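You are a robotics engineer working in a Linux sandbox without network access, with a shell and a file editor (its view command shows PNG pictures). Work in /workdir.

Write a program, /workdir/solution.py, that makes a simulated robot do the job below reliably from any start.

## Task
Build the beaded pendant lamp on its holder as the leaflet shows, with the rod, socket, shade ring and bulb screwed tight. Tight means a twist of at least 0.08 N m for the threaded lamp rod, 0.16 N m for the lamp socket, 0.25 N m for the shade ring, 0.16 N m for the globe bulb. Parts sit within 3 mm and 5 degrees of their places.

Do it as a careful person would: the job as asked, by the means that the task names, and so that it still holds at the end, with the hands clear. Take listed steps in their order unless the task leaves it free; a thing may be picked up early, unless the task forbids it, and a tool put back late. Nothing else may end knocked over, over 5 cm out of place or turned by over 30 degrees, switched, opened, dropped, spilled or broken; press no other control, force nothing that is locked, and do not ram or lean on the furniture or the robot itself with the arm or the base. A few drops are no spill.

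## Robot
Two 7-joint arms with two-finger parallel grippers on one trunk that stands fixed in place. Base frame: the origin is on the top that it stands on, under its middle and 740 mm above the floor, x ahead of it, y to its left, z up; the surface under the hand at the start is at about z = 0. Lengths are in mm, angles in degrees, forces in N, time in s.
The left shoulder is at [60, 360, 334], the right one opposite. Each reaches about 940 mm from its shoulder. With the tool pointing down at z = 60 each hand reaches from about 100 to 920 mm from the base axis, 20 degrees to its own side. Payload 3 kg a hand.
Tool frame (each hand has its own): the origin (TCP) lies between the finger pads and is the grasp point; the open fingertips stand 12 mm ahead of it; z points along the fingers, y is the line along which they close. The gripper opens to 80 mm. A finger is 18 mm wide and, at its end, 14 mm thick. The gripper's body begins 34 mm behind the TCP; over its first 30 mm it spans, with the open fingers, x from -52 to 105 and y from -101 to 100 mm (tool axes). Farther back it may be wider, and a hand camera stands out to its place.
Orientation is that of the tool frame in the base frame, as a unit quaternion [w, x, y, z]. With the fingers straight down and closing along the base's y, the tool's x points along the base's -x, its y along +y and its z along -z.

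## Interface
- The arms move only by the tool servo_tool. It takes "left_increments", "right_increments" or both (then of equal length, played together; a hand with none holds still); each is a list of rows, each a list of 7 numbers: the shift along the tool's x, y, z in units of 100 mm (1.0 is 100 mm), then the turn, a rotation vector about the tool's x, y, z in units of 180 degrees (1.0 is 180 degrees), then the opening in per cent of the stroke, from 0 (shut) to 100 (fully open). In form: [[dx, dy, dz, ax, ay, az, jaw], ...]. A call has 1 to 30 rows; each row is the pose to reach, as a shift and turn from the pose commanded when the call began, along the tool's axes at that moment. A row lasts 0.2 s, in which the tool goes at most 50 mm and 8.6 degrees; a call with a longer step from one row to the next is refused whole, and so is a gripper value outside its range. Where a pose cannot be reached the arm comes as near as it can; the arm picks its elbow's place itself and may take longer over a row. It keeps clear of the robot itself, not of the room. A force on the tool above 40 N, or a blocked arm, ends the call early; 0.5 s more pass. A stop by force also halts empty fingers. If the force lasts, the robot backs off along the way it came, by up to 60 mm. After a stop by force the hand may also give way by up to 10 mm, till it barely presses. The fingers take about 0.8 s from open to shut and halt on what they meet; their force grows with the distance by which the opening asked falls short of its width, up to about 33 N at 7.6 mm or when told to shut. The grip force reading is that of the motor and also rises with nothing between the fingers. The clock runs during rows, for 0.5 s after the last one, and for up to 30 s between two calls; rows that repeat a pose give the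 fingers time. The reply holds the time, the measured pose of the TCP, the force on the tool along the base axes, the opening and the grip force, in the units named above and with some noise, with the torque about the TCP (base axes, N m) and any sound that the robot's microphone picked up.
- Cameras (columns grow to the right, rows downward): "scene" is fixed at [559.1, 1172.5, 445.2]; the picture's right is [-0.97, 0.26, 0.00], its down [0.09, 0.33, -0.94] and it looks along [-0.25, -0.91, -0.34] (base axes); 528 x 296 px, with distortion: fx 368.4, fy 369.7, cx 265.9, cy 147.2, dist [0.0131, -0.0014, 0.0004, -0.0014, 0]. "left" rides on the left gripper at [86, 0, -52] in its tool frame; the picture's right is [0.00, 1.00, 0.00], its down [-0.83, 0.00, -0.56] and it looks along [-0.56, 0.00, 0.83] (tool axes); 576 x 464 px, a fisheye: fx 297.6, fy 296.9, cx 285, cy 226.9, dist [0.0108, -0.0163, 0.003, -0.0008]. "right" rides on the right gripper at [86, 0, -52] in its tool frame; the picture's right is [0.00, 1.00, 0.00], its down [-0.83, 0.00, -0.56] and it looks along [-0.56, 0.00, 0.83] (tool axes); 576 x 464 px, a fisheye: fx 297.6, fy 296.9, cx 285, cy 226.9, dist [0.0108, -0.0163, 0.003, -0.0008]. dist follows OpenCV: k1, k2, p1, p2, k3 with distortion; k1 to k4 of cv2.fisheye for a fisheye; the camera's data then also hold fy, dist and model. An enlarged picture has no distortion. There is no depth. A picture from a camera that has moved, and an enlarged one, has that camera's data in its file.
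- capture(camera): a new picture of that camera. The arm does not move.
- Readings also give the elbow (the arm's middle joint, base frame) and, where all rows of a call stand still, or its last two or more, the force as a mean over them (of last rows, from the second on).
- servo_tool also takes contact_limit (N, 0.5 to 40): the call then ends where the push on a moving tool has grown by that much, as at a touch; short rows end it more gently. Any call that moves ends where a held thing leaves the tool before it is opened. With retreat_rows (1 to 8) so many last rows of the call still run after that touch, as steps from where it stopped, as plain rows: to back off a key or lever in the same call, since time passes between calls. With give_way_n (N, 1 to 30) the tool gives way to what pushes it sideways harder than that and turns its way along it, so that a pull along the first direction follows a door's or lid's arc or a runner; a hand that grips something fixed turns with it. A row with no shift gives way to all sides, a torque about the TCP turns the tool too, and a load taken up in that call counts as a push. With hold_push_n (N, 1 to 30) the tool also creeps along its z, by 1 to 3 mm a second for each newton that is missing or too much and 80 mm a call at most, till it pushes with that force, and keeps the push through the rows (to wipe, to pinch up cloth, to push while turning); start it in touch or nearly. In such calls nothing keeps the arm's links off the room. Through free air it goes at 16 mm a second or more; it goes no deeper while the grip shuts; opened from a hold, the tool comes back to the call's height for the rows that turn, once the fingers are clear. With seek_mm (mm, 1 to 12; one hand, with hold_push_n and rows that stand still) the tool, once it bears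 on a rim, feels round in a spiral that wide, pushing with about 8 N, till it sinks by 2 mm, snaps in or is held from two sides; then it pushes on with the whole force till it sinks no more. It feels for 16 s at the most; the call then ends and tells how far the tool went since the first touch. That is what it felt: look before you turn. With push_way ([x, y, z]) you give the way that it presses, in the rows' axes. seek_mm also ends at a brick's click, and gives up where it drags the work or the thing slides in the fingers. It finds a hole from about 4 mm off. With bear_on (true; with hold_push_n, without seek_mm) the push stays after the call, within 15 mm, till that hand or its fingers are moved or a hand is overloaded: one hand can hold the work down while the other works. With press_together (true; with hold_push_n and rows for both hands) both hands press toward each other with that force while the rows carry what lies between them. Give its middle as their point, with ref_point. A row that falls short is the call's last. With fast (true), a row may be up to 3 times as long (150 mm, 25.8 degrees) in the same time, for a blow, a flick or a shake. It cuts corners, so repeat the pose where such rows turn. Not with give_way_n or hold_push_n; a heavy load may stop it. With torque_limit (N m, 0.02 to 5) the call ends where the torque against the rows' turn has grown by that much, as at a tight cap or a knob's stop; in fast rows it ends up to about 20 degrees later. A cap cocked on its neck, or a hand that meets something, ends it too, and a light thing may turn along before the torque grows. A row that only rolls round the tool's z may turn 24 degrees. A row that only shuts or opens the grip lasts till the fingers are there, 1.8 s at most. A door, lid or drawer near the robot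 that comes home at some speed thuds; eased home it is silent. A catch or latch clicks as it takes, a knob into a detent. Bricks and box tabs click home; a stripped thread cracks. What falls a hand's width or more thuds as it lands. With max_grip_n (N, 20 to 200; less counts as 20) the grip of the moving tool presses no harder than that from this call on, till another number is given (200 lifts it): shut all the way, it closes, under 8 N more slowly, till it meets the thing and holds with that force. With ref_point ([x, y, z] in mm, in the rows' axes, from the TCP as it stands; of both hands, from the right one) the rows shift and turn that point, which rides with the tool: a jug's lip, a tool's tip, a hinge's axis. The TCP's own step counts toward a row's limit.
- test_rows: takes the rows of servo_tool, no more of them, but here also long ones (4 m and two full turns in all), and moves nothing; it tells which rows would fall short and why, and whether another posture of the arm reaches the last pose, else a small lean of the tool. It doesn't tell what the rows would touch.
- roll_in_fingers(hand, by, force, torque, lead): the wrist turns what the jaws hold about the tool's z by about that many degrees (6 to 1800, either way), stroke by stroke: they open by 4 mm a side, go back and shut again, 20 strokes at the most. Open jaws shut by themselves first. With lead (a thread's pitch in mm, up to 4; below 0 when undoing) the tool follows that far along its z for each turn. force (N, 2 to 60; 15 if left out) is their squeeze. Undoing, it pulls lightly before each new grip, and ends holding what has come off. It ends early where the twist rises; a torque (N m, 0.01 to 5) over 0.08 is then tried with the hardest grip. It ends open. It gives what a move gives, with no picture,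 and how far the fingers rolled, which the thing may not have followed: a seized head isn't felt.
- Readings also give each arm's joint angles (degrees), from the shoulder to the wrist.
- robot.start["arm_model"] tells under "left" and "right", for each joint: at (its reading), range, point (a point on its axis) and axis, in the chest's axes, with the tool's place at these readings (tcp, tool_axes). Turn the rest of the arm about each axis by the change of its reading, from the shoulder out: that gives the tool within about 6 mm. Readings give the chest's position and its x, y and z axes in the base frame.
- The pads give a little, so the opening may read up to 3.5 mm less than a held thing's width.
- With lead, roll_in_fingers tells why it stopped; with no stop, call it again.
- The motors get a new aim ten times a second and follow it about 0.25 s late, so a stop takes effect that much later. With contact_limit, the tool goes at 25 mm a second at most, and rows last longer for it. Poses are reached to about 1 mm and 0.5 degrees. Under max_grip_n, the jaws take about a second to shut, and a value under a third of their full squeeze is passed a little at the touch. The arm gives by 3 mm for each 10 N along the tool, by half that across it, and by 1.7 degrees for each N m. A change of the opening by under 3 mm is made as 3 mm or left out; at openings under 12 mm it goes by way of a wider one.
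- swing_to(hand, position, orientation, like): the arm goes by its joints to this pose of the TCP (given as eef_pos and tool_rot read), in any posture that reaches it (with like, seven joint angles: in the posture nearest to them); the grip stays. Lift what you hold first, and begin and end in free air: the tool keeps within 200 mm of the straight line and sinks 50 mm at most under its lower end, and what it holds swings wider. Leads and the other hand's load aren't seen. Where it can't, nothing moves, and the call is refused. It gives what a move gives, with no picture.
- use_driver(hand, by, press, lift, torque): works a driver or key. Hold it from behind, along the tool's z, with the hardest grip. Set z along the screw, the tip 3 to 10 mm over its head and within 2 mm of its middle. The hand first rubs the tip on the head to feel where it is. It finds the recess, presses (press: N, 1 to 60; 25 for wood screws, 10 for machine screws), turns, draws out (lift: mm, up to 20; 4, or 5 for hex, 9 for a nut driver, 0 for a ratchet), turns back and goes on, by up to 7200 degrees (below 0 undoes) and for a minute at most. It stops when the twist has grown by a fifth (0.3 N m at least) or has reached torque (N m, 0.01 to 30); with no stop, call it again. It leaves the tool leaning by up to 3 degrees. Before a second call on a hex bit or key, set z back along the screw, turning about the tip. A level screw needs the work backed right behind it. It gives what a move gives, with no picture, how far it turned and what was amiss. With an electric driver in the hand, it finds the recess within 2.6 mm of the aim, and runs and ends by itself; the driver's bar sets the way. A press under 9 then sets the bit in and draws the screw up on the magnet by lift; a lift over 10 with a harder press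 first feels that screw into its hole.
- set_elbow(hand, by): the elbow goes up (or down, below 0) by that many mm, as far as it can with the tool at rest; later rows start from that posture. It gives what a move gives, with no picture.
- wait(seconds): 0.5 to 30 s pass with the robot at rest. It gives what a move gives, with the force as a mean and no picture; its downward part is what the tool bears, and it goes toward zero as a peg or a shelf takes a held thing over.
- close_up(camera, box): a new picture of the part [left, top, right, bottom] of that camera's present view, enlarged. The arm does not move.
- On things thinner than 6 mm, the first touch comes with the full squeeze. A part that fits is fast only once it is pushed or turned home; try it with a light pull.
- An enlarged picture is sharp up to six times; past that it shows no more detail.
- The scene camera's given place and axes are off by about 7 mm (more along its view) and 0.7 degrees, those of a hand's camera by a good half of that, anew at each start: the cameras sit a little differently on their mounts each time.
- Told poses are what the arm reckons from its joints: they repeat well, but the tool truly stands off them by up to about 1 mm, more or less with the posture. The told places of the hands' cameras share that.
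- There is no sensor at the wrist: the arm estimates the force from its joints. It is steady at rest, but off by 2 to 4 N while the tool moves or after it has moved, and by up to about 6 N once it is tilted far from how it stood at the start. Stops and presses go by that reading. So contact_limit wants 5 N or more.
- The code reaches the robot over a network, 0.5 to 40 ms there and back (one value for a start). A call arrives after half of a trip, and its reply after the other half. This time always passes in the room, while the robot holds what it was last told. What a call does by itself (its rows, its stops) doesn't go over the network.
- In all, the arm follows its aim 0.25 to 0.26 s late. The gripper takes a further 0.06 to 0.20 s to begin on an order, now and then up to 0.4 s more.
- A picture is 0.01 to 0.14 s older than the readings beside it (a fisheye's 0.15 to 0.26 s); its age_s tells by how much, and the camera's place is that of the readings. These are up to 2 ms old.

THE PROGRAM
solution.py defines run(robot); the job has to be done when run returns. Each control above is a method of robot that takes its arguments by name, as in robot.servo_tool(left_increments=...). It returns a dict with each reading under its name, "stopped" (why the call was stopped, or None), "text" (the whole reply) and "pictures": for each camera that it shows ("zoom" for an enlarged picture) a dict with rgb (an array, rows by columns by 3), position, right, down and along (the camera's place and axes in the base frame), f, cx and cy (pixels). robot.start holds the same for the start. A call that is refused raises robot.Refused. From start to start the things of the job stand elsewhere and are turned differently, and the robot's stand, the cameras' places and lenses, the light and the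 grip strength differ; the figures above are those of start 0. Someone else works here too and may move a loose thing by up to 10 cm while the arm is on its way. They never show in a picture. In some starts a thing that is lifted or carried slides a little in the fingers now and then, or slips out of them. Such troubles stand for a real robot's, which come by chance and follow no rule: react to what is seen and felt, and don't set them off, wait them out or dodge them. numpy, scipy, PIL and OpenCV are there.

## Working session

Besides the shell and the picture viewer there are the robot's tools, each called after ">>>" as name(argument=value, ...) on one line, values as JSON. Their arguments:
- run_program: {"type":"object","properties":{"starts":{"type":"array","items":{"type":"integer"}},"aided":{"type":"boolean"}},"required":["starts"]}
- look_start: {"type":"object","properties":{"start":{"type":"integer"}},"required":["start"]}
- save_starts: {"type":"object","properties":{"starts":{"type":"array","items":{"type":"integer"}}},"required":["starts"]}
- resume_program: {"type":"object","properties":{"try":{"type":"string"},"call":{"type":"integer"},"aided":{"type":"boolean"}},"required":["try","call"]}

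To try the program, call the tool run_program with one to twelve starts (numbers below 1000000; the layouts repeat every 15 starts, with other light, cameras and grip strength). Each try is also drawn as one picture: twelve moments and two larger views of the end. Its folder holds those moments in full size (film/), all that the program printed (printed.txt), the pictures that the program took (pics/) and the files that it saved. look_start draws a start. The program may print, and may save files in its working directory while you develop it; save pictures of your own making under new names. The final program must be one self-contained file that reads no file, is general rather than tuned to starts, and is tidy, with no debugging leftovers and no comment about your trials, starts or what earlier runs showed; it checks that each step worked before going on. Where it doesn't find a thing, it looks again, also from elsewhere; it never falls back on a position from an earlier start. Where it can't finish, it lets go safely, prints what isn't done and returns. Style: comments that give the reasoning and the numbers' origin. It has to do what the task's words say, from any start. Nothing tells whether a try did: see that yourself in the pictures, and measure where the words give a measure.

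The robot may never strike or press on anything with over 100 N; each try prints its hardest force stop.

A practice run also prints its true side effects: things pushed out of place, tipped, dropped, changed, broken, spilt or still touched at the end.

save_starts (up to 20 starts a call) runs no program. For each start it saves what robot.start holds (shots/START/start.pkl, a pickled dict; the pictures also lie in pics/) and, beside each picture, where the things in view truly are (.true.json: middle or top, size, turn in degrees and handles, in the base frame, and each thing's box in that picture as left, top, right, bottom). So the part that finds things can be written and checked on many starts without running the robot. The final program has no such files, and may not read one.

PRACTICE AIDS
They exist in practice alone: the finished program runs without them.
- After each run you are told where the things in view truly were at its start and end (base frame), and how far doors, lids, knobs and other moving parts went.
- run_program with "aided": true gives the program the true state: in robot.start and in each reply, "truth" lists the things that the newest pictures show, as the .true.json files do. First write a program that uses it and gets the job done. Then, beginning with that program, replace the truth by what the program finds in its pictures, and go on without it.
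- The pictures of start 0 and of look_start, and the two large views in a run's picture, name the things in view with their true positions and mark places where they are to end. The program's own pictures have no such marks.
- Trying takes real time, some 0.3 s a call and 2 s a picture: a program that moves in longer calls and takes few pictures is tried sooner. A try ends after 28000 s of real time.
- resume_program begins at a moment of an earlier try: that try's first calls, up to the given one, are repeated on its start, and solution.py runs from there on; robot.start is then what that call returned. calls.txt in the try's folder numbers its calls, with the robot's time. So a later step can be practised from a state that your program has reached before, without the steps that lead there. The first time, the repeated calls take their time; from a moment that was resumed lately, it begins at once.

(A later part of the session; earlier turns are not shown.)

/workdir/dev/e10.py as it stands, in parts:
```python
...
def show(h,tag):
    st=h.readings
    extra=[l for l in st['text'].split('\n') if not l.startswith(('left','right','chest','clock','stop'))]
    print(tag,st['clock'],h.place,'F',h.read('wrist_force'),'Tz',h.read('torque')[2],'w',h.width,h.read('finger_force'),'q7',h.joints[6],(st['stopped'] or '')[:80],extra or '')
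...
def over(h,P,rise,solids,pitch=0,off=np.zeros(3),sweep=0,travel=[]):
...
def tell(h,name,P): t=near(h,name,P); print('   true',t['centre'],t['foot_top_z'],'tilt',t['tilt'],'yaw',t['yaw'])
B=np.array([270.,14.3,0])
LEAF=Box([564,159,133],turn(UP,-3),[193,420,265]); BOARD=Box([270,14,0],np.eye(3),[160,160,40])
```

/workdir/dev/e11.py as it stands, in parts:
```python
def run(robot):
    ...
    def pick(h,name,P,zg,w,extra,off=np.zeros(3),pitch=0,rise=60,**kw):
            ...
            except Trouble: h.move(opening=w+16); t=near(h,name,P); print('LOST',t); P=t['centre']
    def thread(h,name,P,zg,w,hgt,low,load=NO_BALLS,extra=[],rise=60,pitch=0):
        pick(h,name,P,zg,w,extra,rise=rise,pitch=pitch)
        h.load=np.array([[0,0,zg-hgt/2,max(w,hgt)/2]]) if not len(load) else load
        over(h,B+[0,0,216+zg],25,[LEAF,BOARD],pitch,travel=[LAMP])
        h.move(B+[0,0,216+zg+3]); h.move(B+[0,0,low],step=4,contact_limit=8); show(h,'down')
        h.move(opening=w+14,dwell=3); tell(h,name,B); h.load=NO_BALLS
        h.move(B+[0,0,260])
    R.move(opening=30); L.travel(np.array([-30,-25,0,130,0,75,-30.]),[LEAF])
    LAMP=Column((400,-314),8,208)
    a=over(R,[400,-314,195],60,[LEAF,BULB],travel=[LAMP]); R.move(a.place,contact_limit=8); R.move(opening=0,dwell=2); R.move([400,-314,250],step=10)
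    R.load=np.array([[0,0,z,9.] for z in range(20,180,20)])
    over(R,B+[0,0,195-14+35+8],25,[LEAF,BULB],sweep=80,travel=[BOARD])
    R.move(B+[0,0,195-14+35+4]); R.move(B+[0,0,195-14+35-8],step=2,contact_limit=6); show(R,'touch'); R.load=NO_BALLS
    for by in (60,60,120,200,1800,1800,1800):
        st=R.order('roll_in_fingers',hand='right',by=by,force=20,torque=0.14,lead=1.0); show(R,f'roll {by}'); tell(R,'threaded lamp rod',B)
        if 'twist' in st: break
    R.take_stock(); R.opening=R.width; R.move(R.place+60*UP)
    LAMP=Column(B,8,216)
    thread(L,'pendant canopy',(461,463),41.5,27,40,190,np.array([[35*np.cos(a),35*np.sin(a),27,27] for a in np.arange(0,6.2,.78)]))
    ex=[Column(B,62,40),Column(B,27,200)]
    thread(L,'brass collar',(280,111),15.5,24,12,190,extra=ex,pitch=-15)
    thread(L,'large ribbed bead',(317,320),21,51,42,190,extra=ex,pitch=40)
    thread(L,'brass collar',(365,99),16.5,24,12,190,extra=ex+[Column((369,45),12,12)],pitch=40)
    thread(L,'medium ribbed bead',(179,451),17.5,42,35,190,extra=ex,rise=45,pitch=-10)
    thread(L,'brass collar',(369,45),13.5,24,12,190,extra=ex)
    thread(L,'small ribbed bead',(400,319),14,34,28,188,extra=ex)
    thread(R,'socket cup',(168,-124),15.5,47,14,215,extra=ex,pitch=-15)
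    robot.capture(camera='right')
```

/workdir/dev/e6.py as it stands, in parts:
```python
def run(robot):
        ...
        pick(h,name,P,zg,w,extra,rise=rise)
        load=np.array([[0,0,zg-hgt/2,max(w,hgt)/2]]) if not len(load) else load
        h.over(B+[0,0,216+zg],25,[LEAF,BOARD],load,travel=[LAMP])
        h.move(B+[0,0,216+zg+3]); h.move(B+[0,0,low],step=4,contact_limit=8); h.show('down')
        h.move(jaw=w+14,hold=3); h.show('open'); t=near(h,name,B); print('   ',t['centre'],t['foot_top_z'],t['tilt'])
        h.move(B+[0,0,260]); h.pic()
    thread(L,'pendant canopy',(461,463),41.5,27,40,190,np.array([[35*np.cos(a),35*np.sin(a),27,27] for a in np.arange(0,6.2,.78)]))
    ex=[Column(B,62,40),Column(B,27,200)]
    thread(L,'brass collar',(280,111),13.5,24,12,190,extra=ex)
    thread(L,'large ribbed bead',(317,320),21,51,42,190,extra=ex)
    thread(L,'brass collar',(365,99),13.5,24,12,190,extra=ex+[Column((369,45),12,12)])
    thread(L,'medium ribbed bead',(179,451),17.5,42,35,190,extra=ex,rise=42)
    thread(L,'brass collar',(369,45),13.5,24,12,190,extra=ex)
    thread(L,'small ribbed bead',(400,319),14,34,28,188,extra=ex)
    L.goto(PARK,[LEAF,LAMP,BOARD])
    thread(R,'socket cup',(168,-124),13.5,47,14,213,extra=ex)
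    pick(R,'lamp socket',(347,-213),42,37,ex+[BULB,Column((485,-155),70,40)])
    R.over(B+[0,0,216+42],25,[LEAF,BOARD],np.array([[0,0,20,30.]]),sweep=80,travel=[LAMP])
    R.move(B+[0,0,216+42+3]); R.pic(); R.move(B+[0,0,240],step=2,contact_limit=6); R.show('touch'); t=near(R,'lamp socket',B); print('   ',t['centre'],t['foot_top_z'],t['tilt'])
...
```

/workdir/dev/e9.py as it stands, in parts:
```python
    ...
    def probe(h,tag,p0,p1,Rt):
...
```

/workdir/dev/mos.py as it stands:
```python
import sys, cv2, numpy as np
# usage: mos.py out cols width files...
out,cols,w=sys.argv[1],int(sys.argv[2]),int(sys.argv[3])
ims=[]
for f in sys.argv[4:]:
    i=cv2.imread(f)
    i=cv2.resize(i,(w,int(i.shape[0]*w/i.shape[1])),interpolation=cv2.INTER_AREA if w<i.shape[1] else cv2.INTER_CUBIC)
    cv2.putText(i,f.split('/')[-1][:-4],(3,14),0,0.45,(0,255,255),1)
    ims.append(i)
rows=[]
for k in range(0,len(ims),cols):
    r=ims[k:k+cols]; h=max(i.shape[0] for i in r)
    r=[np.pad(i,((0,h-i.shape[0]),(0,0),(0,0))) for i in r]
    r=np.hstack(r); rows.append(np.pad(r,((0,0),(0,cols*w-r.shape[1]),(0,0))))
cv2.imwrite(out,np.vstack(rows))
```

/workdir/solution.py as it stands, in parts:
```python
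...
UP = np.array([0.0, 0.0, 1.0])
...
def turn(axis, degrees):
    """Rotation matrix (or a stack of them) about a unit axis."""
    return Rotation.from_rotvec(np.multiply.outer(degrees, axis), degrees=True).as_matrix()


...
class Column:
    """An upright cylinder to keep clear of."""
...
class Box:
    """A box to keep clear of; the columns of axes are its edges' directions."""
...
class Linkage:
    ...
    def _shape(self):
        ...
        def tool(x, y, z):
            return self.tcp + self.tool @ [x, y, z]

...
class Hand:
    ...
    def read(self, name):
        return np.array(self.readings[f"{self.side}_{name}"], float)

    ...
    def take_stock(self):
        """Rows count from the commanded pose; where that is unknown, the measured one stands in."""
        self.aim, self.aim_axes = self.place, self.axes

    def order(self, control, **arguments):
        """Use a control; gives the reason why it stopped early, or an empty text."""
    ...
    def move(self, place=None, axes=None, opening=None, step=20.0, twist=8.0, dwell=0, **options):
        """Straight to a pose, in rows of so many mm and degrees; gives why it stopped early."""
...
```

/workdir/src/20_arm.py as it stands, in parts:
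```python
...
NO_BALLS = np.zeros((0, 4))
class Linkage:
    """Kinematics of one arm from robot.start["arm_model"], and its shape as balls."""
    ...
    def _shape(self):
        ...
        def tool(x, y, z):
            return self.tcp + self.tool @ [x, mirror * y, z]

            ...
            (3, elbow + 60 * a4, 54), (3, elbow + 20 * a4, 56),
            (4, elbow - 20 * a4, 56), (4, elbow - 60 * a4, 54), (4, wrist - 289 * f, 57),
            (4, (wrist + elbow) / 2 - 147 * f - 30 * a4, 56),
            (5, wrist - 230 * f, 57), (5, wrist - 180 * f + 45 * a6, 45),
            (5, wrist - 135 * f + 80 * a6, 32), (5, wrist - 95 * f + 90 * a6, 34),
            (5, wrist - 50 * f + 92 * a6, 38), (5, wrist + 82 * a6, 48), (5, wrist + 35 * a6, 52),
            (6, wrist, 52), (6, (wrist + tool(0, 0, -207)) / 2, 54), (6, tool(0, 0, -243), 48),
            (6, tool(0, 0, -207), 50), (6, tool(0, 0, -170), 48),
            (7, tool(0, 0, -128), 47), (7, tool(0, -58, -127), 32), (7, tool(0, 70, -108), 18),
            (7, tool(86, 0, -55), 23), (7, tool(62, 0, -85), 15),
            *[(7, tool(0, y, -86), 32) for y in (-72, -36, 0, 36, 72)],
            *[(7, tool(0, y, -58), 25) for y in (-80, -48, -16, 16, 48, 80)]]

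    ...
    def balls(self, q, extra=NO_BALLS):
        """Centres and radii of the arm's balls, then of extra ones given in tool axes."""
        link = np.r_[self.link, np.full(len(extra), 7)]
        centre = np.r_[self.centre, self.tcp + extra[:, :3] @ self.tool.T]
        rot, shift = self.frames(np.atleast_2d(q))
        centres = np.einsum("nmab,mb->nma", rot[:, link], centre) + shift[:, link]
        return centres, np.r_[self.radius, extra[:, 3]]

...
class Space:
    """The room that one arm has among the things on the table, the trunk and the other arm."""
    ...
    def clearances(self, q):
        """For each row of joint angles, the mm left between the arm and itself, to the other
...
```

View /workdir/tmp/a.png

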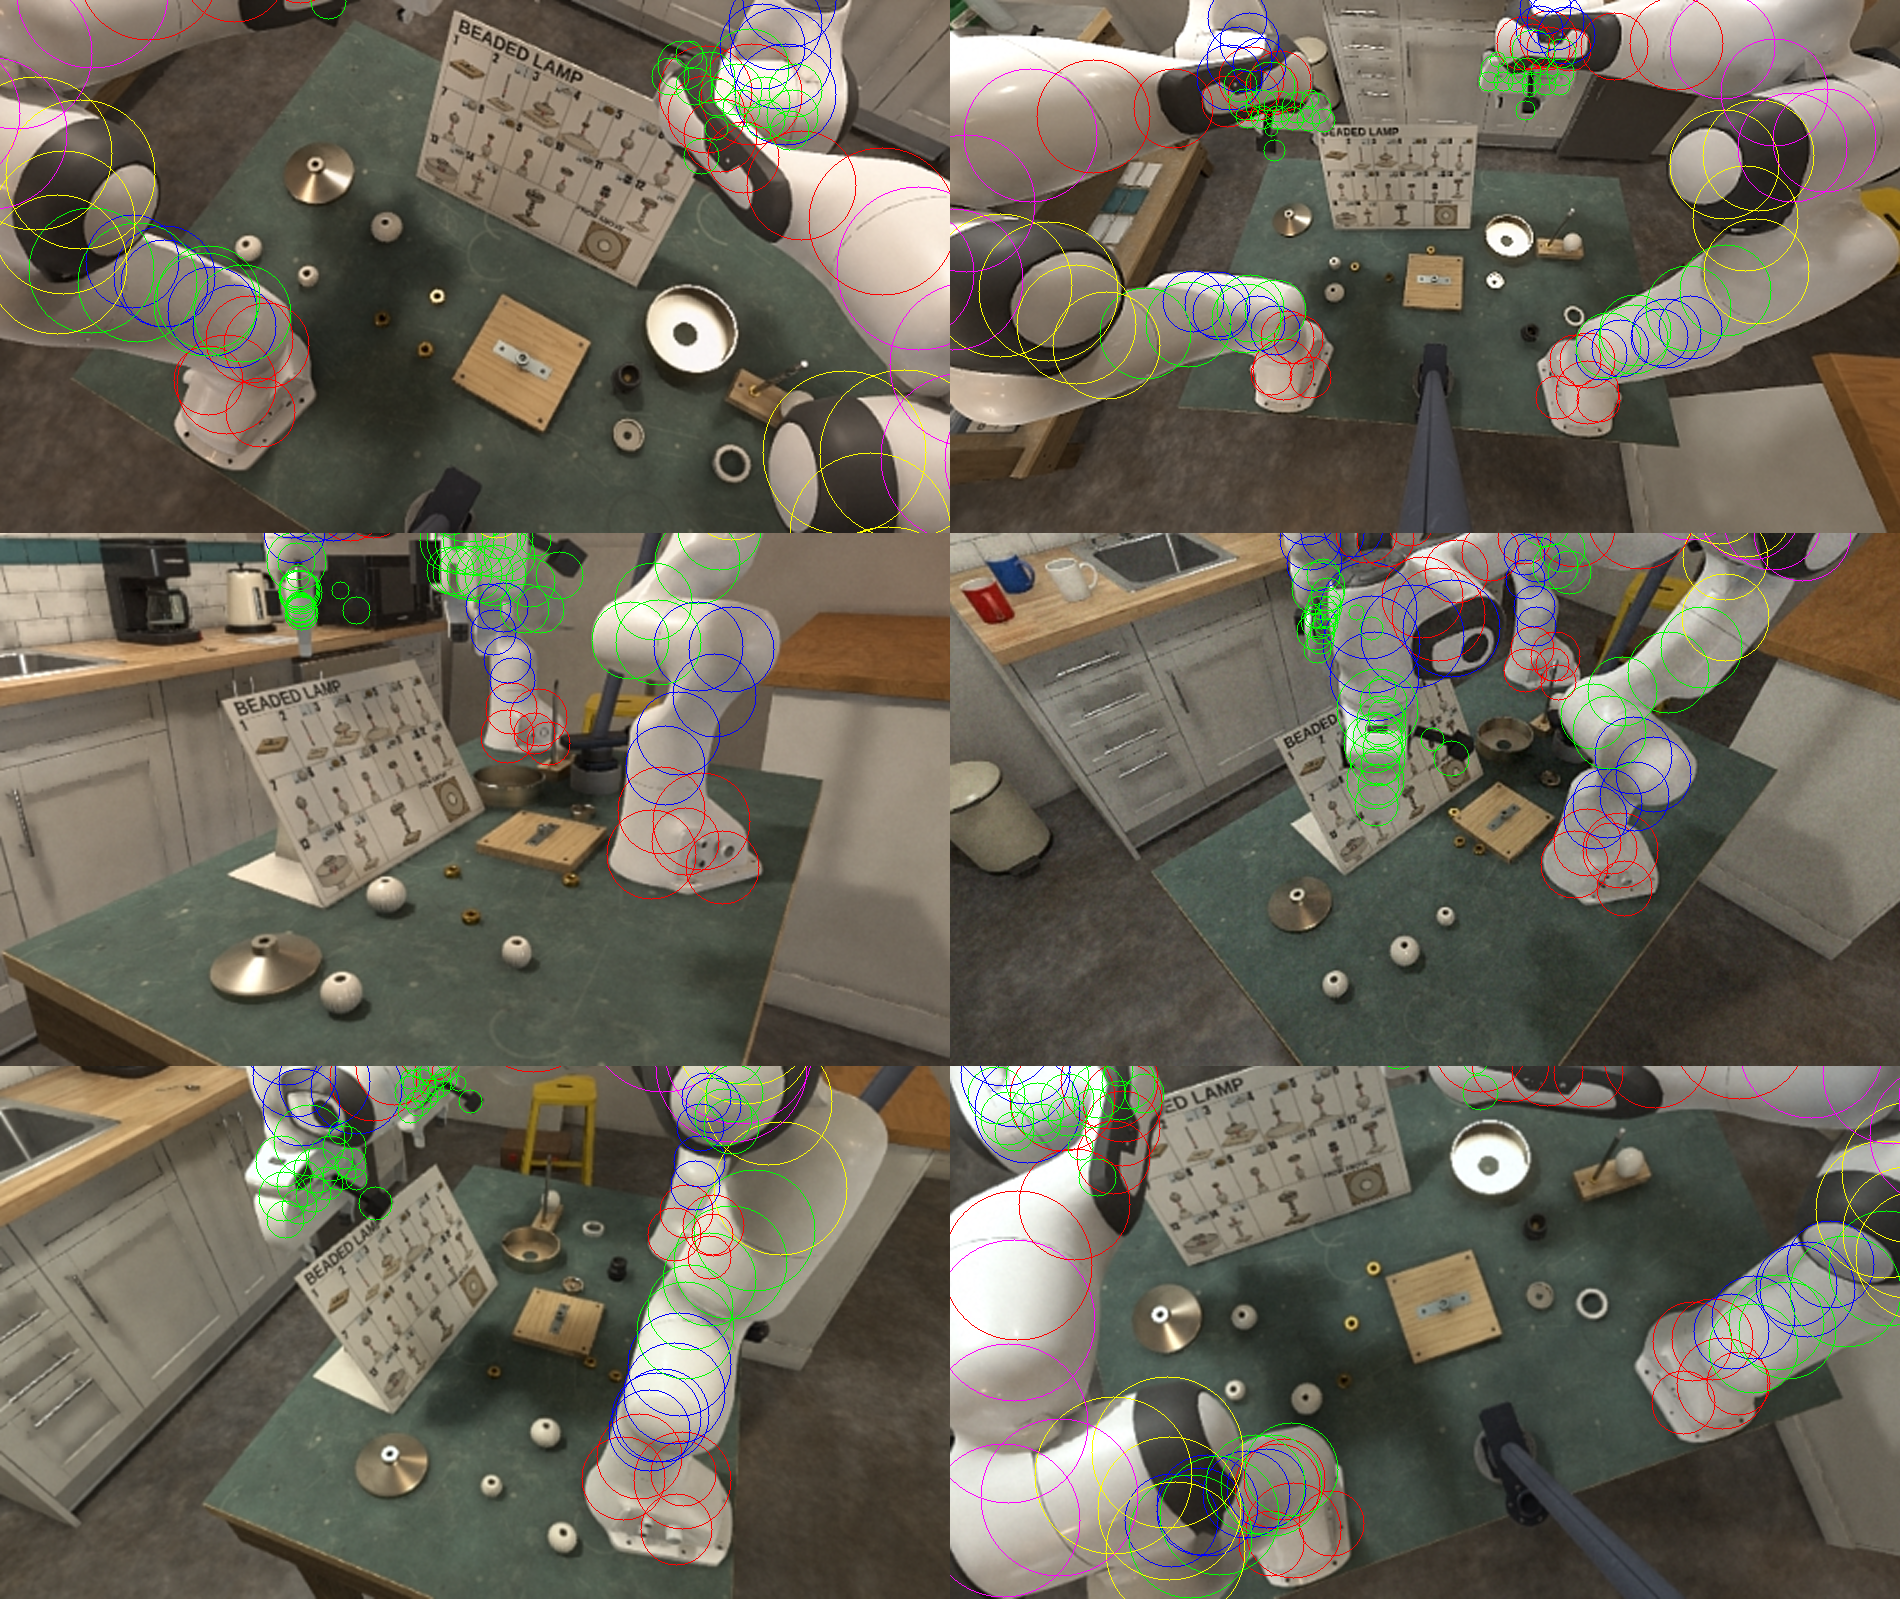

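```bash
cd /workdir && python - <<'EOF'
s=open('src/20_arm.py').read()
s=s.replace("return self.tcp + self.tool @ [x, mirror * y, z]","return self.tcp + self.tool @ [x, y, z]")
s=s.replace("(7, tool(0, -58, -127), 32), (7, tool(0, 70, -108), 18),","(7, tool(0, -58, -124), 30), (7, tool(0, 58, -124), 30),")
open('src/20_arm.py','w').write(s)
EOF
cat > dev/m7.py <<'EOF'
import pickle,glob,collections
exec(''.join(open(f).read() for f in sorted(glob.glob('src/[12]*.py'))))
np.set_printoptions(precision=0,suppress=True,linewidth=200)
S=pickle.load(open('shots/13/start.pkl','rb'))
L={h:Linkage(S,h) for h in('left','right')}
O=pickle.load(open(sorted(glob.glob('runs/*/probe.pkl'))[-1],'rb'))
for tag,col in (('other',1),('trunk',2),('own',0)):
  for why in ('body','other arm'):
    oo=[o for o in O if o['tag']==tag and why in o['why'] and o['row']>5 and o['ok']]; g=[]
    for o in oo:
        a=L[o['side']]; c,r=L['left' if o['side']=='right' else 'right'].balls(o['oq']); sp=Space(a,[],np.c_[c[0],r],80,NO_BALLS)
        cl=sp.clearances(o['q'][None])[0]; g.append(cl[col] if col<2 else min(cl[2:]))
    print(tag,why,np.sort(g))
EOF
python dev/m7.py
python - <<'EOF'
s=open('/workdir/dev/e11.py').read()
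a=s.index("    R.move(opening=30)"); b=s.index("    ex=[Column")
s=s[:a]+s[b:]
s=s.replace("(365,99),16.5,24,12,190,extra=ex+[Column((369,45),12,12)],pitch=40","(365,99),13.5,24,12,190,extra=ex+[Column((369,45),12,12)]").replace("(280,111),15.5,24,12,190,extra=ex,pitch=-15","(280,111),16.5,24,12,190,extra=ex,pitch=40").replace("(369,45),13.5,24,12,190,extra=ex","(369,45),15.5,24,12,190,extra=ex,pitch=-15")
open('/workdir/dev/e13.py','w').write(s)
EOF
cat src/[123]*.py dev/e10.py dev/e13.py > solution.py
```

```text
other body [-27. -17. -14. -10.  -8.  -5.  -3.  -2.   1.   2.   2.   2.   2.   4.   4.   4.   5.   5.   6.   6.   6.   6.   6.   8.   9.  10.  12.  17.  20.  21.  23.  27.  31.  32.  33.  70.]
other other arm [-31. -31. -28. -27. -27. -26. -26. -25. -25. -24. -23. -22. -21. -20. -19. -18. -17. -16. -15. -14. -13. -12. -11.  -2.  -1.   3.]
trunk body [-34. -32. -28. -27. -26. -26. -26. -25. -24. -24. -22. -22. -21. -21. -21. -21. -20. -19. -19. -19. -18. -18. -17. -17. -16. -15. -15. -13. -11.  -6.]
trunk other arm []
own body [-31. -30. -17. -17. -16. -13. -11. -11. -10. -10.  -9.  -9.  -8.  -8.  -8.  -8.  -8.  -8.  -7.  -6.  -6.  -6.  -5.  -4.  -4.  -4.  -4.  -4.  -4.  -4.  -4.  -4.  -4.  -3.  -3.  -3.  -2.  -2.  -2.
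  -2.  -2.  -2.  -1.  -1.  -1.  -0.  -0.   0.   0.   1.   1.   1.   2.   2.   2.   3.   3.   3.   4.   7.  15.  16.  20.]
own other arm []
```

>>> resume_program(try="014_start13", call=57, aided=true)

```text
start 13: the program crashed; ended at 327 s after 119 calls; force stops 0; side effects: none; picture: runs/016_start13/film.png
truly, at the start (base frame, mm): pendant canopy middle [461.0, 463.0, 20.0], turned -77.0 degrees; brass collar middle [369.0, 45.0, 6.0], turned -95.0 degrees; large ribbed bead middle [317.0, 320.0, 21.0], turned -80.0 degrees; brass collar middle [280.0, 111.0, 6.0], turned -58.0 degrees; medium ribbed bead middle [179.0, 451.0, 18.0], turned -86.0 degrees; brass collar middle [365.0, 99.0, 6.0], turned -90.0 degrees; small ribbed bead middle [400.0, 319.0, 14.0], turned -92.0 degrees; socket cup middle [168.0, -124.0, 7.0], turned -85.0 degrees; drum shade middle [485.0, -155.0, 20.0], turned -79.0 degrees; threaded lamp rod middle [400.0, -314.0, 111.0], turned -90.0 degrees; lamp socket middle [347.0, -213.0, 24.0], turned -62.0 degrees; shade ring middle [230.0, -287.0, 7.0], turned -78.0 degrees; globe bulb middle [400.0, -372.0, 44.0], turned -90.0 degrees; leaflet middle [564.0, 159.0, 133.0], turned -93.0 degrees
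truly, at the end (base frame, mm): pendant canopy middle [270.0, 16.0, 38.0], turned -149.0 degrees; brass collar middle [369.0, 45.0, 6.0], turned -95.0 degrees; large ribbed bead middle [270.0, 16.0, 91.0], turned -100.0 degrees; brass collar middle [270.0, 15.0, 64.0], turned -118.0 degrees; medium ribbed bead middle [270.0, 14.0, 142.0], turned 72.0 degrees; brass collar middle [270.0, 16.0, 118.0], turned -90.0 degrees; small ribbed bead middle [400.0, 319.0, 14.0], turned -92.0 degrees; socket cup middle [168.0, -124.0, 7.0], turned -85.0 degrees; drum shade middle [485.0, -155.0, 20.0], turned -79.0 degrees; threaded lamp rod middle [270.0, 15.0, 119.0], turned -28.0 degrees; lamp socket middle [347.0, -213.0, 24.0], turned -62.0 degrees; shade ring middle [230.0, -287.0, 7.0], turned -78.0 degrees; globe bulb middle [400.0, -372.0, 44.0], turned -90.0 degrees; leaflet middle [564.0, 159.0, 133.0], turned -93.0 degrees
grip brass collar 230.9 [280.  110.8  16.3] F [ 1.   0.1 -0.2] Tz 0.05 w 22.8 44.3 q7 3.4  
   true [280.0, 111.0, 66.0] [60.0, 72.0] tilt 0 yaw -58.0
down 245.9 [268.9  14.5 231. ] F [1.1 2.1 1.6] Tz -0.02 w 22.2 43.9 q7 21.6 stopped in row 3 (left hand): the force on the tool changed by as much as was as 
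   true [270.0, 14.0, 64.0] [58.0, 70.0] tilt 0 yaw -118.0
grip large ribbed bead 257.9 [317.1 319.6  20.9] F [1.7 1.8 1.4] Tz 0.13 w 49.8 43.9 q7 -6.3  
   true [316.0, 320.0, 81.0] [60.0, 102.0] tilt 0 yaw -80.0
down 269.6 [270.   14.4 190.6] F [1.9 0.6 0.3] Tz 0.17 w 49.8 44.3 q7 -11.3  
   true [270.0, 15.0, 91.0] [70.0, 112.0] tilt 0 yaw -100.0
grip brass collar 283.5 [365.6  99.   13.7] F [-0.2  1.8  1.1] Tz -0.08 w 22.5 43.8 q7 -76.8  
   true [365.0, 99.0, 66.0] [60.0, 72.0] tilt 0 yaw -90.0
down 293.4 [269.4  14.4 189.1] F [-0.3  0.9  0.3] Tz 0.02 w 22.5 44.2 q7 -88.3  
   true [270.0, 14.0, 64.0] [58.0, 70.0] tilt 0 yaw -118.0
grip medium ribbed bead 310.2 [179.2 451.8  17.5] F [0.2 1.1 0.9] Tz -0.03 w 40.5 43.8 q7 46.9  
   true [178.0, 451.0, 63.0] [45.0, 81.0] tilt 0 yaw -86.0
down 322.6 [269.6  14.6 190. ] F [0.9 0.8 0.1] Tz -0.03 w 40.5 43.9 q7 53.6  
   true [270.0, 14.0, 142.0] [124.0, 159.0] tilt 0 yaw 72.0
Traceback (most recent call last):
  File "solution.py", line 524, in run
    thread(L,'brass collar',(369,45),15.5,24,12,190,extra=ex,pitch=-15)
    ~~~~~~^^^^^^^^^^^^^^^^^^^^^^^^^^^^^^^^^^^^^^^^^^^^^^^^^^^^^^^^^^^^^
  File "solution.py", line 513, in thread
    pick(h,name,P,zg,w,extra,rise=rise,pitch=pitch)
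    ~~~~^^^^^^^^^^^^^^^^^^^^^^^^^^^^^^^^^^^^^^^^^^^
  File "solution.py", line 506, in pick
    a=over(h,[P[0],P[1],zg],rise,[LEAF,LAMP,BOARD]+extra,pitch,off); G=a.place
  File "solution.py", line 489, in over
    h.other.make_room([h.joints,A[0].above,A[0].there],solids+travel)
                                ~^^^
IndexError: list index out of range
```

```bash
cd /workdir && tail -4 runs/016_start13/calls.txt; python - <<'EOF'
s=open('/workdir/dev/e13.py').read()
a=s.index("    thread(L,'brass collar',(280,111)"); b=s.index("    thread(L,'brass collar',(369,45)")
s=s[:a]+s[b:]
s=s.replace("(369,45),15.5,24,12,190,extra=ex,pitch=-15","(369,45),13.5,24,12,190,extra=ex")
s+='''    def screw(h,name,torque,lead,force=20):
        for i in range(5):
            st=h.order('roll_in_fingers',hand=h.side,by=1800,force=force,torque=torque,lead=lead); show(h,'roll'); tell(h,name,B)
            if st: break
        h.take_stock(); h.opening=h.width; h.load=NO_BALLS
    pick(R,'lamp socket',(347,-213),40,37,ex+[BULB,SHADE]); R.load=np.array([[0,0,20,30.]])
    over(R,B+[0,0,216+40],25,[LEAF,BOARD],sweep=85,travel=[LAMP])
    R.move(B+[0,0,216+40+3]); R.move(B+[0,0,238],step=2,contact_limit=6); show(R,'touch'); tell(R,'lamp socket',B)
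    screw(R,'lamp socket',0.24,1.0)
    R.move(R.place+60*UP); robot.capture(camera='right'); robot.close_up(camera='right',box=[185,130,385,330])
'''
open('/workdir/dev/e14.py','w').write(s)
EOF
cat src/[123]*.py dev/e10.py dev/e14.py > solution.py
```

```text
173 324.1 s capture
174 324.1 s capture
175 325.4 s servo_tool
176 326.6 s servo_tool
```

>>> resume_program(try="016_start13", call=176, aided=true)

```text
start 13: the program crashed; ended at 328 s after 1 calls; force stops 3, the hardest at 63 N; side effects: none; picture: runs/017_start13/film.png
truly, at the start (base frame, mm): pendant canopy middle [461.0, 463.0, 20.0], turned -77.0 degrees; brass collar middle [369.0, 45.0, 6.0], turned -95.0 degrees; large ribbed bead middle [317.0, 320.0, 21.0], turned -80.0 degrees; brass collar middle [280.0, 111.0, 6.0], turned -58.0 degrees; medium ribbed bead middle [179.0, 451.0, 18.0], turned -86.0 degrees; brass collar middle [365.0, 99.0, 6.0], turned -90.0 degrees; small ribbed bead middle [400.0, 319.0, 14.0], turned -92.0 degrees; socket cup middle [168.0, -124.0, 7.0], turned -85.0 degrees; drum shade middle [485.0, -155.0, 20.0], turned -79.0 degrees; threaded lamp rod middle [400.0, -314.0, 111.0], turned -90.0 degrees; lamp socket middle [347.0, -213.0, 24.0], turned -62.0 degrees; shade ring middle [230.0, -287.0, 7.0], turned -78.0 degrees; globe bulb middle [400.0, -372.0, 44.0], turned -90.0 degrees; leaflet middle [564.0, 159.0, 133.0], turned -93.0 degrees
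truly, at the end (base frame, mm): pendant canopy middle [270.0, 16.0, 38.0], turned -149.0 degrees; brass collar middle [369.0, 45.0, 6.0], turned -95.0 degrees; large ribbed bead middle [317.0, 320.0, 21.0], turned -80.0 degrees; brass collar middle [270.0, 15.0, 64.0], turned -158.0 degrees; medium ribbed bead middle [269.0, 15.0, 100.0], turned 75.0 degrees; brass collar middle [270.0, 14.0, 76.0], turned -90.0 degrees; small ribbed bead middle [400.0, 319.0, 14.0], turned -92.0 degrees; socket cup middle [168.0, -124.0, 7.0], turned -85.0 degrees; drum shade middle [485.0, -155.0, 20.0], turned -79.0 degrees; threaded lamp rod middle [270.0, 15.0, 119.0], turned -29.0 degrees; lamp socket middle [347.0, -213.0, 24.0], turned -62.0 degrees; shade ring middle [230.0, -287.0, 7.0], turned -78.0 degrees; globe bulb middle [400.0, -372.0, 44.0], turned -90.0 degrees; leaflet middle [564.0, 159.0, 133.0], turned -93.0 degrees
Traceback (most recent call last):
  File "solution.py", line 520, in run
    thread(L,'brass collar',(369,45),13.5,24,12,190,extra=ex)
    ~~~~~~^^^^^^^^^^^^^^^^^^^^^^^^^^^^^^^^^^^^^^^^^^^^^^^^^^^
  File "solution.py", line 513, in thread
    pick(h,name,P,zg,w,extra,rise=rise,pitch=pitch)
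    ~~~~^^^^^^^^^^^^^^^^^^^^^^^^^^^^^^^^^^^^^^^^^^^
  File "solution.py", line 506, in pick
    a=over(h,[P[0],P[1],zg],rise,[LEAF,LAMP,BOARD]+extra,pitch,off); G=a.place
  File "solution.py", line 489, in over
    h.other.make_room([h.joints,A[0].above,A[0].there],solids+travel)
                                ~^^^
IndexError: list index out of range
```

```bash
cd /workdir && python - <<'EOF'
s=open('dev/e10.py').read()
s=s.replace("LEAF=Box([564,159,133],turn(UP,-3),[193,420,265]);","_A=turn(UP,-3)@turn([0,1,0],27); LEAF=Box(np.array([564,159,0])+turn(UP,-3)@[-96.5,0,0]+_A@[85,0,148],_A,[170,420,297]);")
open('dev/e10.py','w').write(s)
s=open('dev/e11.py').read()
s=s.replace("(60,60,120,200,1800,1800,1800)","(1800,1800,1800,1800)")
s=s.replace("(365,99),16.5,24,12,190,extra=ex+[Column((369,45),12,12)],pitch=40","(365,99),13.5,24,12,190,extra=ex+[Column((369,45),12,12)]").replace("(280,111),15.5,24,12,190,extra=ex,pitch=-15","(280,111),13.5,24,12,190,extra=ex").replace("extra=ex,pitch=40","extra=ex")
s+='''    def screw(h,name,torque,lead,force=20):
        for i in range(5):
            st=h.order('roll_in_fingers',hand=h.side,by=1800,force=force,torque=torque,lead=lead); show(h,'roll'); tell(h,name,B)
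            if st: break
        h.take_stock(); h.opening=h.width; h.load=NO_BALLS
        R.move(R.place+60*UP); robot.capture(camera='right'); robot.close_up(camera='right',box=[185,130,385,330])
    pick(R,'lamp socket',(347,-213),40,37,ex+[BULB,SHADE]); R.load=np.array([[0,0,20,30.]])
    over(R,B+[0,0,216+40],25,[LEAF,BOARD],sweep=85,travel=[LAMP])
    R.move(B+[0,0,216+40+3]); R.move(B+[0,0,238],step=2,contact_limit=6); show(R,'touch'); tell(R,'lamp socket',B)
    screw(R,'lamp socket',0.24,1.0)
    LAMP=Column(B,25,252); off=np.array([0,68.5,0])
    pick(R,'drum shade',(485,-155),31,10,ex+[BULB],off=off)
    R.load=np.array([[50*np.cos(a),68.5+50*np.sin(a),11,27] for a in np.arange(0,6.2,.52)])
    a=over(R,B+[0,0,252+31],25,[LEAF,BOARD],off=off,travel=[LAMP]); tell(R,'drum shade',B); robot.capture(camera='right')
    R.move(a.place+[0,0,3]); R.move(a.place+[0,0,-45],step=3,contact_limit=6); show(R,'touch'); tell(R,'drum shade',B)
    R.move(opening=22,dwell=3); tell(R,'drum shade',B); R.load=NO_BALLS; R.move(R.place+60*UP); robot.capture(camera='right'); robot.close_up(camera='right',box=[185,130,385,330])
    LAMP=Column(B,72,262)
    pick(R,'shade ring',(230,-287),13.5,52,ex+[BULB]); R.load=np.array([[0,0,7,28.]])
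    over(R,B+[0,0,252+13.5],25,[LEAF,BOARD],sweep=85,travel=[LAMP])
    R.move(B+[0,0,252+13.5+3]); R.move(B+[0,0,230],step=2,contact_limit=6); show(R,'touch'); tell(R,'shade ring',B); robot.capture(camera='right')
    screw(R,'shade ring',0.35,1.5)
    pick(R,'globe bulb',(400,-372),58,48,ex); R.load=np.array([[0,0,0,26.],[0,0,38,18]])
    over(R,B+[0,0,252+52],25,[LEAF,BOARD],sweep=85,travel=[LAMP])
    R.move(B+[0,0,252+52+3]); R.move(B+[0,0,270],step=2,contact_limit=6); show(R,'touch'); tell(R,'globe bulb',B); robot.capture(camera='right')
    screw(R,'globe bulb',0.24,3.0)
    for n in ('threaded lamp rod','socket cup','lamp socket','drum shade','shade ring'): tell(R,n,B)
'''
open('dev/e14.py','w').write(s)
EOF
cat src/[123]*.py dev/e10.py dev/e14.py > solution.py
```

```text
(no output)
```

>>> run_program(starts=[13], aided=true)

```text
start 13: the program ran to its end; ended at 803 s after 396 calls; force stops 1, the hardest at 49 N; side effects: none; picture: runs/018_start13/film.png
truly, at the start (base frame, mm): pendant canopy middle [461.0, 463.0, 20.0], turned -77.0 degrees; brass collar middle [369.0, 45.0, 6.0], turned -95.0 degrees; large ribbed bead middle [317.0, 320.0, 21.0], turned -80.0 degrees; brass collar middle [280.0, 111.0, 6.0], turned -58.0 degrees; medium ribbed bead middle [179.0, 451.0, 18.0], turned -86.0 degrees; brass collar middle [365.0, 99.0, 6.0], turned -90.0 degrees; small ribbed bead middle [400.0, 319.0, 14.0], turned -92.0 degrees; socket cup middle [168.0, -124.0, 7.0], turned -85.0 degrees; drum shade middle [485.0, -155.0, 20.0], turned -79.0 degrees; threaded lamp rod middle [400.0, -314.0, 111.0], turned -90.0 degrees; lamp socket middle [347.0, -213.0, 24.0], turned -62.0 degrees; shade ring middle [230.0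, -287.0, 7.0], turned -78.0 degrees; globe bulb middle [400.0, -372.0, 44.0], turned -90.0 degrees; leaflet middle [564.0, 159.0, 133.0], turned -93.0 degrees
truly, at the end (base frame, mm): pendant canopy middle [270.0, 15.0, 38.0], turned -118.0 degrees; brass collar middle [271.0, 15.0, 165.0], turned -162.0 degrees; large ribbed bead middle [270.0, 14.0, 91.0], turned 108.0 degrees; medium ribbed bead middle [271.0, 15.0, 142.0], turned 168.0 degrees; brass collar middle [270.0, 14.0, 118.0], turned -126.0 degrees; small ribbed bead middle [271.0, 15.0, 185.0], turned 138.0 degrees; socket cup middle [270.0, 15.0, 206.0], turned -121.0 degrees; drum shade middle [210.0, 248.0, 26.0], turned 34.0 degrees; threaded lamp rod middle [270.0, 15.0, 119.0], turned -29.0 degrees; lamp socket middle [370.0, -131.0, 21.0], turned 55.0 degrees; shade ring middle [247.0, 241.0, 9.0], turned -3.0 degrees; globe bulb middle [200.0, 220.0, 20.0], turned 158.0 degrees; leaflet middle [564.0, 159.0, 133.0], turned -93.0 degrees
0
grip drum shade 401.0 [ 508.4 -219.3   31. ] F [-1.5 -1.  -0.4] Tz -0.11 w 2.1 44.2 q7 -8.7  
   true [485.0, -157.0, 80.0] [60.0, 100.0] tilt 0 yaw -79.0
   true [270.0, 14.0, 296.0] [276.0, 317.0] tilt 0 yaw -39.0
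touch 411.0 [329.1 -20.3 243.9] F [-0.3  0.1 -0.1] Tz 0.02 w 2.1 43.9 q7 -11.6 stopped in row 16 (right hand): the force on the tool changed by as much as was  
   true [270.0, 14.0, 233.0] [212.0, 254.0] tilt 0 yaw -39.0
   true [270.0, 14.0, 233.0] [213.0, 253.0] tilt 0 yaw -39.0
grip shade ring 425.4 [ 230.3 -287.2   13.7] F [-2.  -0.3 -1.3] Tz -0.04 w 51.0 44.0 q7 35.8  
   true [230.0, -288.0, 66.0] [60.0, 73.0] tilt 0 yaw -78.0
touch 439.5 [269.9  14.  229.8] F [-0.7 -1.  -0.2] Tz 0.0 w 51.0 44.1 q7 2.4  
   true [270.0, 14.0, 222.0] [216.0, 229.0] tilt 0 yaw 102.0
roll 503.2 [270.2  13.6 228.7] F [-1.3 -0.9 -1.5] Tz -0.11 w 65.1 0.1 q7 119.0  ['fingers rolled: 1020.0', 'strokes: 7']
   true [270.0, 14.0, 222.0] [216.0, 229.0] tilt 0 yaw 173.0
roll 566.2 [271.2  13.9 228.4] F [-1.4 -0.2 -1.3] Tz 0.03 w 64.2 0.1 q7 118.8  ['fingers rolled: 900.0', 'strokes: 6']
   true [271.0, 14.0, 222.0] [216.0, 229.0] tilt 0 yaw 14.0
roll 628.8 [269.9  14.1 228.8] F [-0.7  0.5 -0.4] Tz -0.12 w 65.7 0.1 q7 118.8  ['fingers rolled: 900.0', 'strokes: 6']
   true [270.0, 15.0, 222.0] [216.0, 229.0] tilt 0 yaw 19.0
roll 692.3 [268.9  12.9 229.2] F [-0.7 -0.5 -1.5] Tz -0.08 w 64.8 0.0 q7 118.7  ['fingers rolled: 900.0', 'strokes: 6']
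   true [269.0, 11.0, 222.0] [216.0, 229.0] tilt 0 yaw -14.0
roll 755.7 [268.   13.1 229.7] F [-0.4  0.2 -1.5] Tz -0.21 w 65.4 0.0 q7 118.5  ['fingers rolled: 900.0', 'strokes: 6']
   true [267.0, 12.0, 222.0] [216.0, 229.0] tilt 0 yaw -143.0
grip globe bulb 765.9 [ 399.7 -371.9   58.1] F [-0.9 -1.2 -0.4] Tz 0.0 w 45.3 44.4 q7 54.5  
   true [400.0, -372.0, 104.0] [66.0, 142.0] tilt 0 yaw -90.0
touch 777.1 [270.4  13.7 269.4] F [-0.4  0.  -0.1] Tz 0.02 w 45.3 44.2 q7 12.1  
   true [270.0, 14.0, 256.0] [217.0, 294.0] tilt 0 yaw 40.0
roll 802.1 [271.3  14.2 265.9] F [0.2 0.7 0. ] Tz -0.21 w 0.6 0.1 q7 -54.1 the grip shut on nothing ['fingers rolled: 100.0', 'strokes: 2']
   true [258.0, 72.0, 214.0] [167.0, 261.0] tilt 143 yaw -35.0
   true [270.0, 15.0, 119.0] [22.0, 216.0] tilt 0 yaw -29.0
   true [270.0, 15.0, 206.0] [199.0, 213.0] tilt 0 yaw -121.0
   true [370.0, -131.0, 21.0] [-13.0, 56.0] tilt 97 yaw 55.0
   true [208.0, 249.0, 26.0] [-2.0, 54.0] tilt 175 yaw 33.0
   true [247.0, 242.0, 7.0] [0.0, 13.0] tilt 179 yaw -2.0
```

```bash
cd /workdir && grep -n "" runs/018_start13/printed.txt | cut -c1-230 | sed -n '1,9p;30,52p'; ls runs/018_start13/pics | grep zoom.png | tr '\n' ' '; python dev/mos.py tmp/a.png 5 380 $(ls runs/018_start13/pics/*zoom.png | tail -12)
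```

```text
1:touch 19.1 [269.9  14.7 208.7] F [-2.2  0.1 -1.7] Tz -0.06 w 9.6 44.1 q7 10.6 stopped in row 6 (right hand): the force on the tool changed by as much as was a 
2:roll 1800 78.2 [270.2  15.  204.2] F [-0.2 -1.6 -0.5] Tz -0.12 w 17.4 0.2 q7 97.0  ['fingers rolled: 990.0', 'strokes: 7']
3:   true [270.0, 15.0, 122.0] [25.0, 219.0] tilt 0 yaw 64.0
4:roll 1800 147.6 [269.6  15.2 200. ] F [-0.2 -1.6 -0.6] Tz 0.01 w 17.4 0.1 q7 97.8  ['fingers rolled: 1080.0', 'strokes: 7']
5:   true [270.0, 15.0, 119.0] [22.0, 216.0] tilt 0 yaw 62.0
6:roll 1800 169.0 [270.1  15.7 199.4] F [-1.1 -0.6 -0.2] Tz -0.03 w 17.4 0.0 q7 9.7 the twist at the wrist rose to the torque asked for ['fingers rolled: 64.0', 'strokes: 3']
7:   true [270.0, 15.0, 119.0] [22.0, 216.0] tilt 0 yaw -29.0
8:grip pendant canopy 178.6 [461.  462.6  41.3] F [ 1.3 -0.9  0.9] Tz 0.12 w 26.7 44.0 q7 -34.3  
9:   true [460.0, 463.0, 81.0] [61.0, 101.0] tilt 0 yaw -77.0
30:down 309.1 [270.   14.4 189.7] F [0.5 1.1 0. ] Tz -0.05 w 22.8 44.1 q7 -119.5  
31:   true [270.0, 15.0, 165.0] [159.0, 171.0] tilt 0 yaw -84.0
32:grip small ribbed bead 320.8 [399.6 318.7  14.2] F [0.3 0.8 1.9] Tz -0.15 w 32.1 43.4 q7 -22.8  
33:   true [400.0, 319.0, 74.0] [60.0, 88.0] tilt 0 yaw -92.0
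34:down 330.3 [269.8  14.6 188.5] F [-1.3  4.1  1.6] Tz 0.04 w 32.1 42.6 q7 -6.3  
35:   true [270.0, 15.0, 185.0] [171.0, 199.0] tilt 0 yaw -141.0
36:grip socket cup 347.1 [ 168.4 -124.    15.9] F [-1.3 -0.3 -0.2] Tz -0.04 w 45.9 43.7 q7 23.0  
37:   true [168.0, -123.0, 67.0] [60.0, 74.0] tilt 0 yaw -85.0
38:down 358.9 [269.6  14.5 214.8] F [0.6 0.7 0. ] Tz -0.18 w 45.9 44.1 q7 56.7  
39:   true [270.0, 15.0, 206.0] [199.0, 213.0] tilt 0 yaw 166.0
40:grip lamp socket 370.3 [ 346.6 -212.7   40. ] F [-0.7  0.  -0.2] Tz -0.08 w 36.9 44.4 q7 11.3  
41:LOST {'name': 'lamp socket', 'centre': [353.0, -144.0, 22.0], 'size': [46.0, 46.0, 48.0], 'yaw': 12.0, 'tilt': 98, 'foot_top_z': [-13.0, 56.0]}
42:grip lamp socket 378.4 [ 354.3 -142.9   52.4] F [-0.4  0.5 -0.7] Tz 0.1 w 9.9 0.1 q7 38.4 stopped in row 1 (right hand): the force on the tool passed its limit at 49 N (t 
43:   true [370.0, -131.0, 21.0] [-13.0, 56.0] tilt 97 yaw 55.0
44:touch 389.1 [270.2  14.4 237.9] F [-0.4  0.3 -0.5] Tz -0.11 w 0.0 34.1 q7 22.9  
45:   true [370.0, -131.0, 21.0] [-13.0, 56.0] tilt 97 yaw 55.0
46:roll 391.1 [270.1  14.4 238.1] F [-0.2  0.3 -0.5] Tz -0.11 w 0.0 34.0 q7 22.9 the jaws are shut, and hold nothing ['fingers rolled: 0.0', 'strokes: 0']
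47:   true [370.0, -131.0, 21.0] [-13.0, 56.0] tilt 97 yaw 55.0
48:grip drum shade 401.0 [ 508.4 -219.3   31. ] F [-1.5 -1.  -0.4] Tz -0.11 w 2.1 44.2 q7 -8.7  
49:   true [485.0, -157.0, 80.0] [60.0, 100.0] tilt 0 yaw -79.0
50:   true [270.0, 14.0, 296.0] [276.0, 317.0] tilt 0 yaw -39.0
51:touch 411.0 [329.1 -20.3 243.9] F [-0.3  0.1 -0.1] Tz 0.02 w 2.1 43.9 q7 -11.6 stopped in row 16 (right hand): the force on the tool changed by as much as was  
52:   true [270.0, 14.0, 233.0] [212.0, 254.0] tilt 0 yaw -39.0
042_zoom.png 070_zoom.png 095_zoom.png 123_zoom.png 148_zoom.png 180_zoom.png 203_zoom.png 232_zoom.png 274_zoom.png 290_zoom.png 304_zoom.png 321_zoom.png 336_zoom.png 371_zoom.png 385_zoom.png 400_zoom.png 
```

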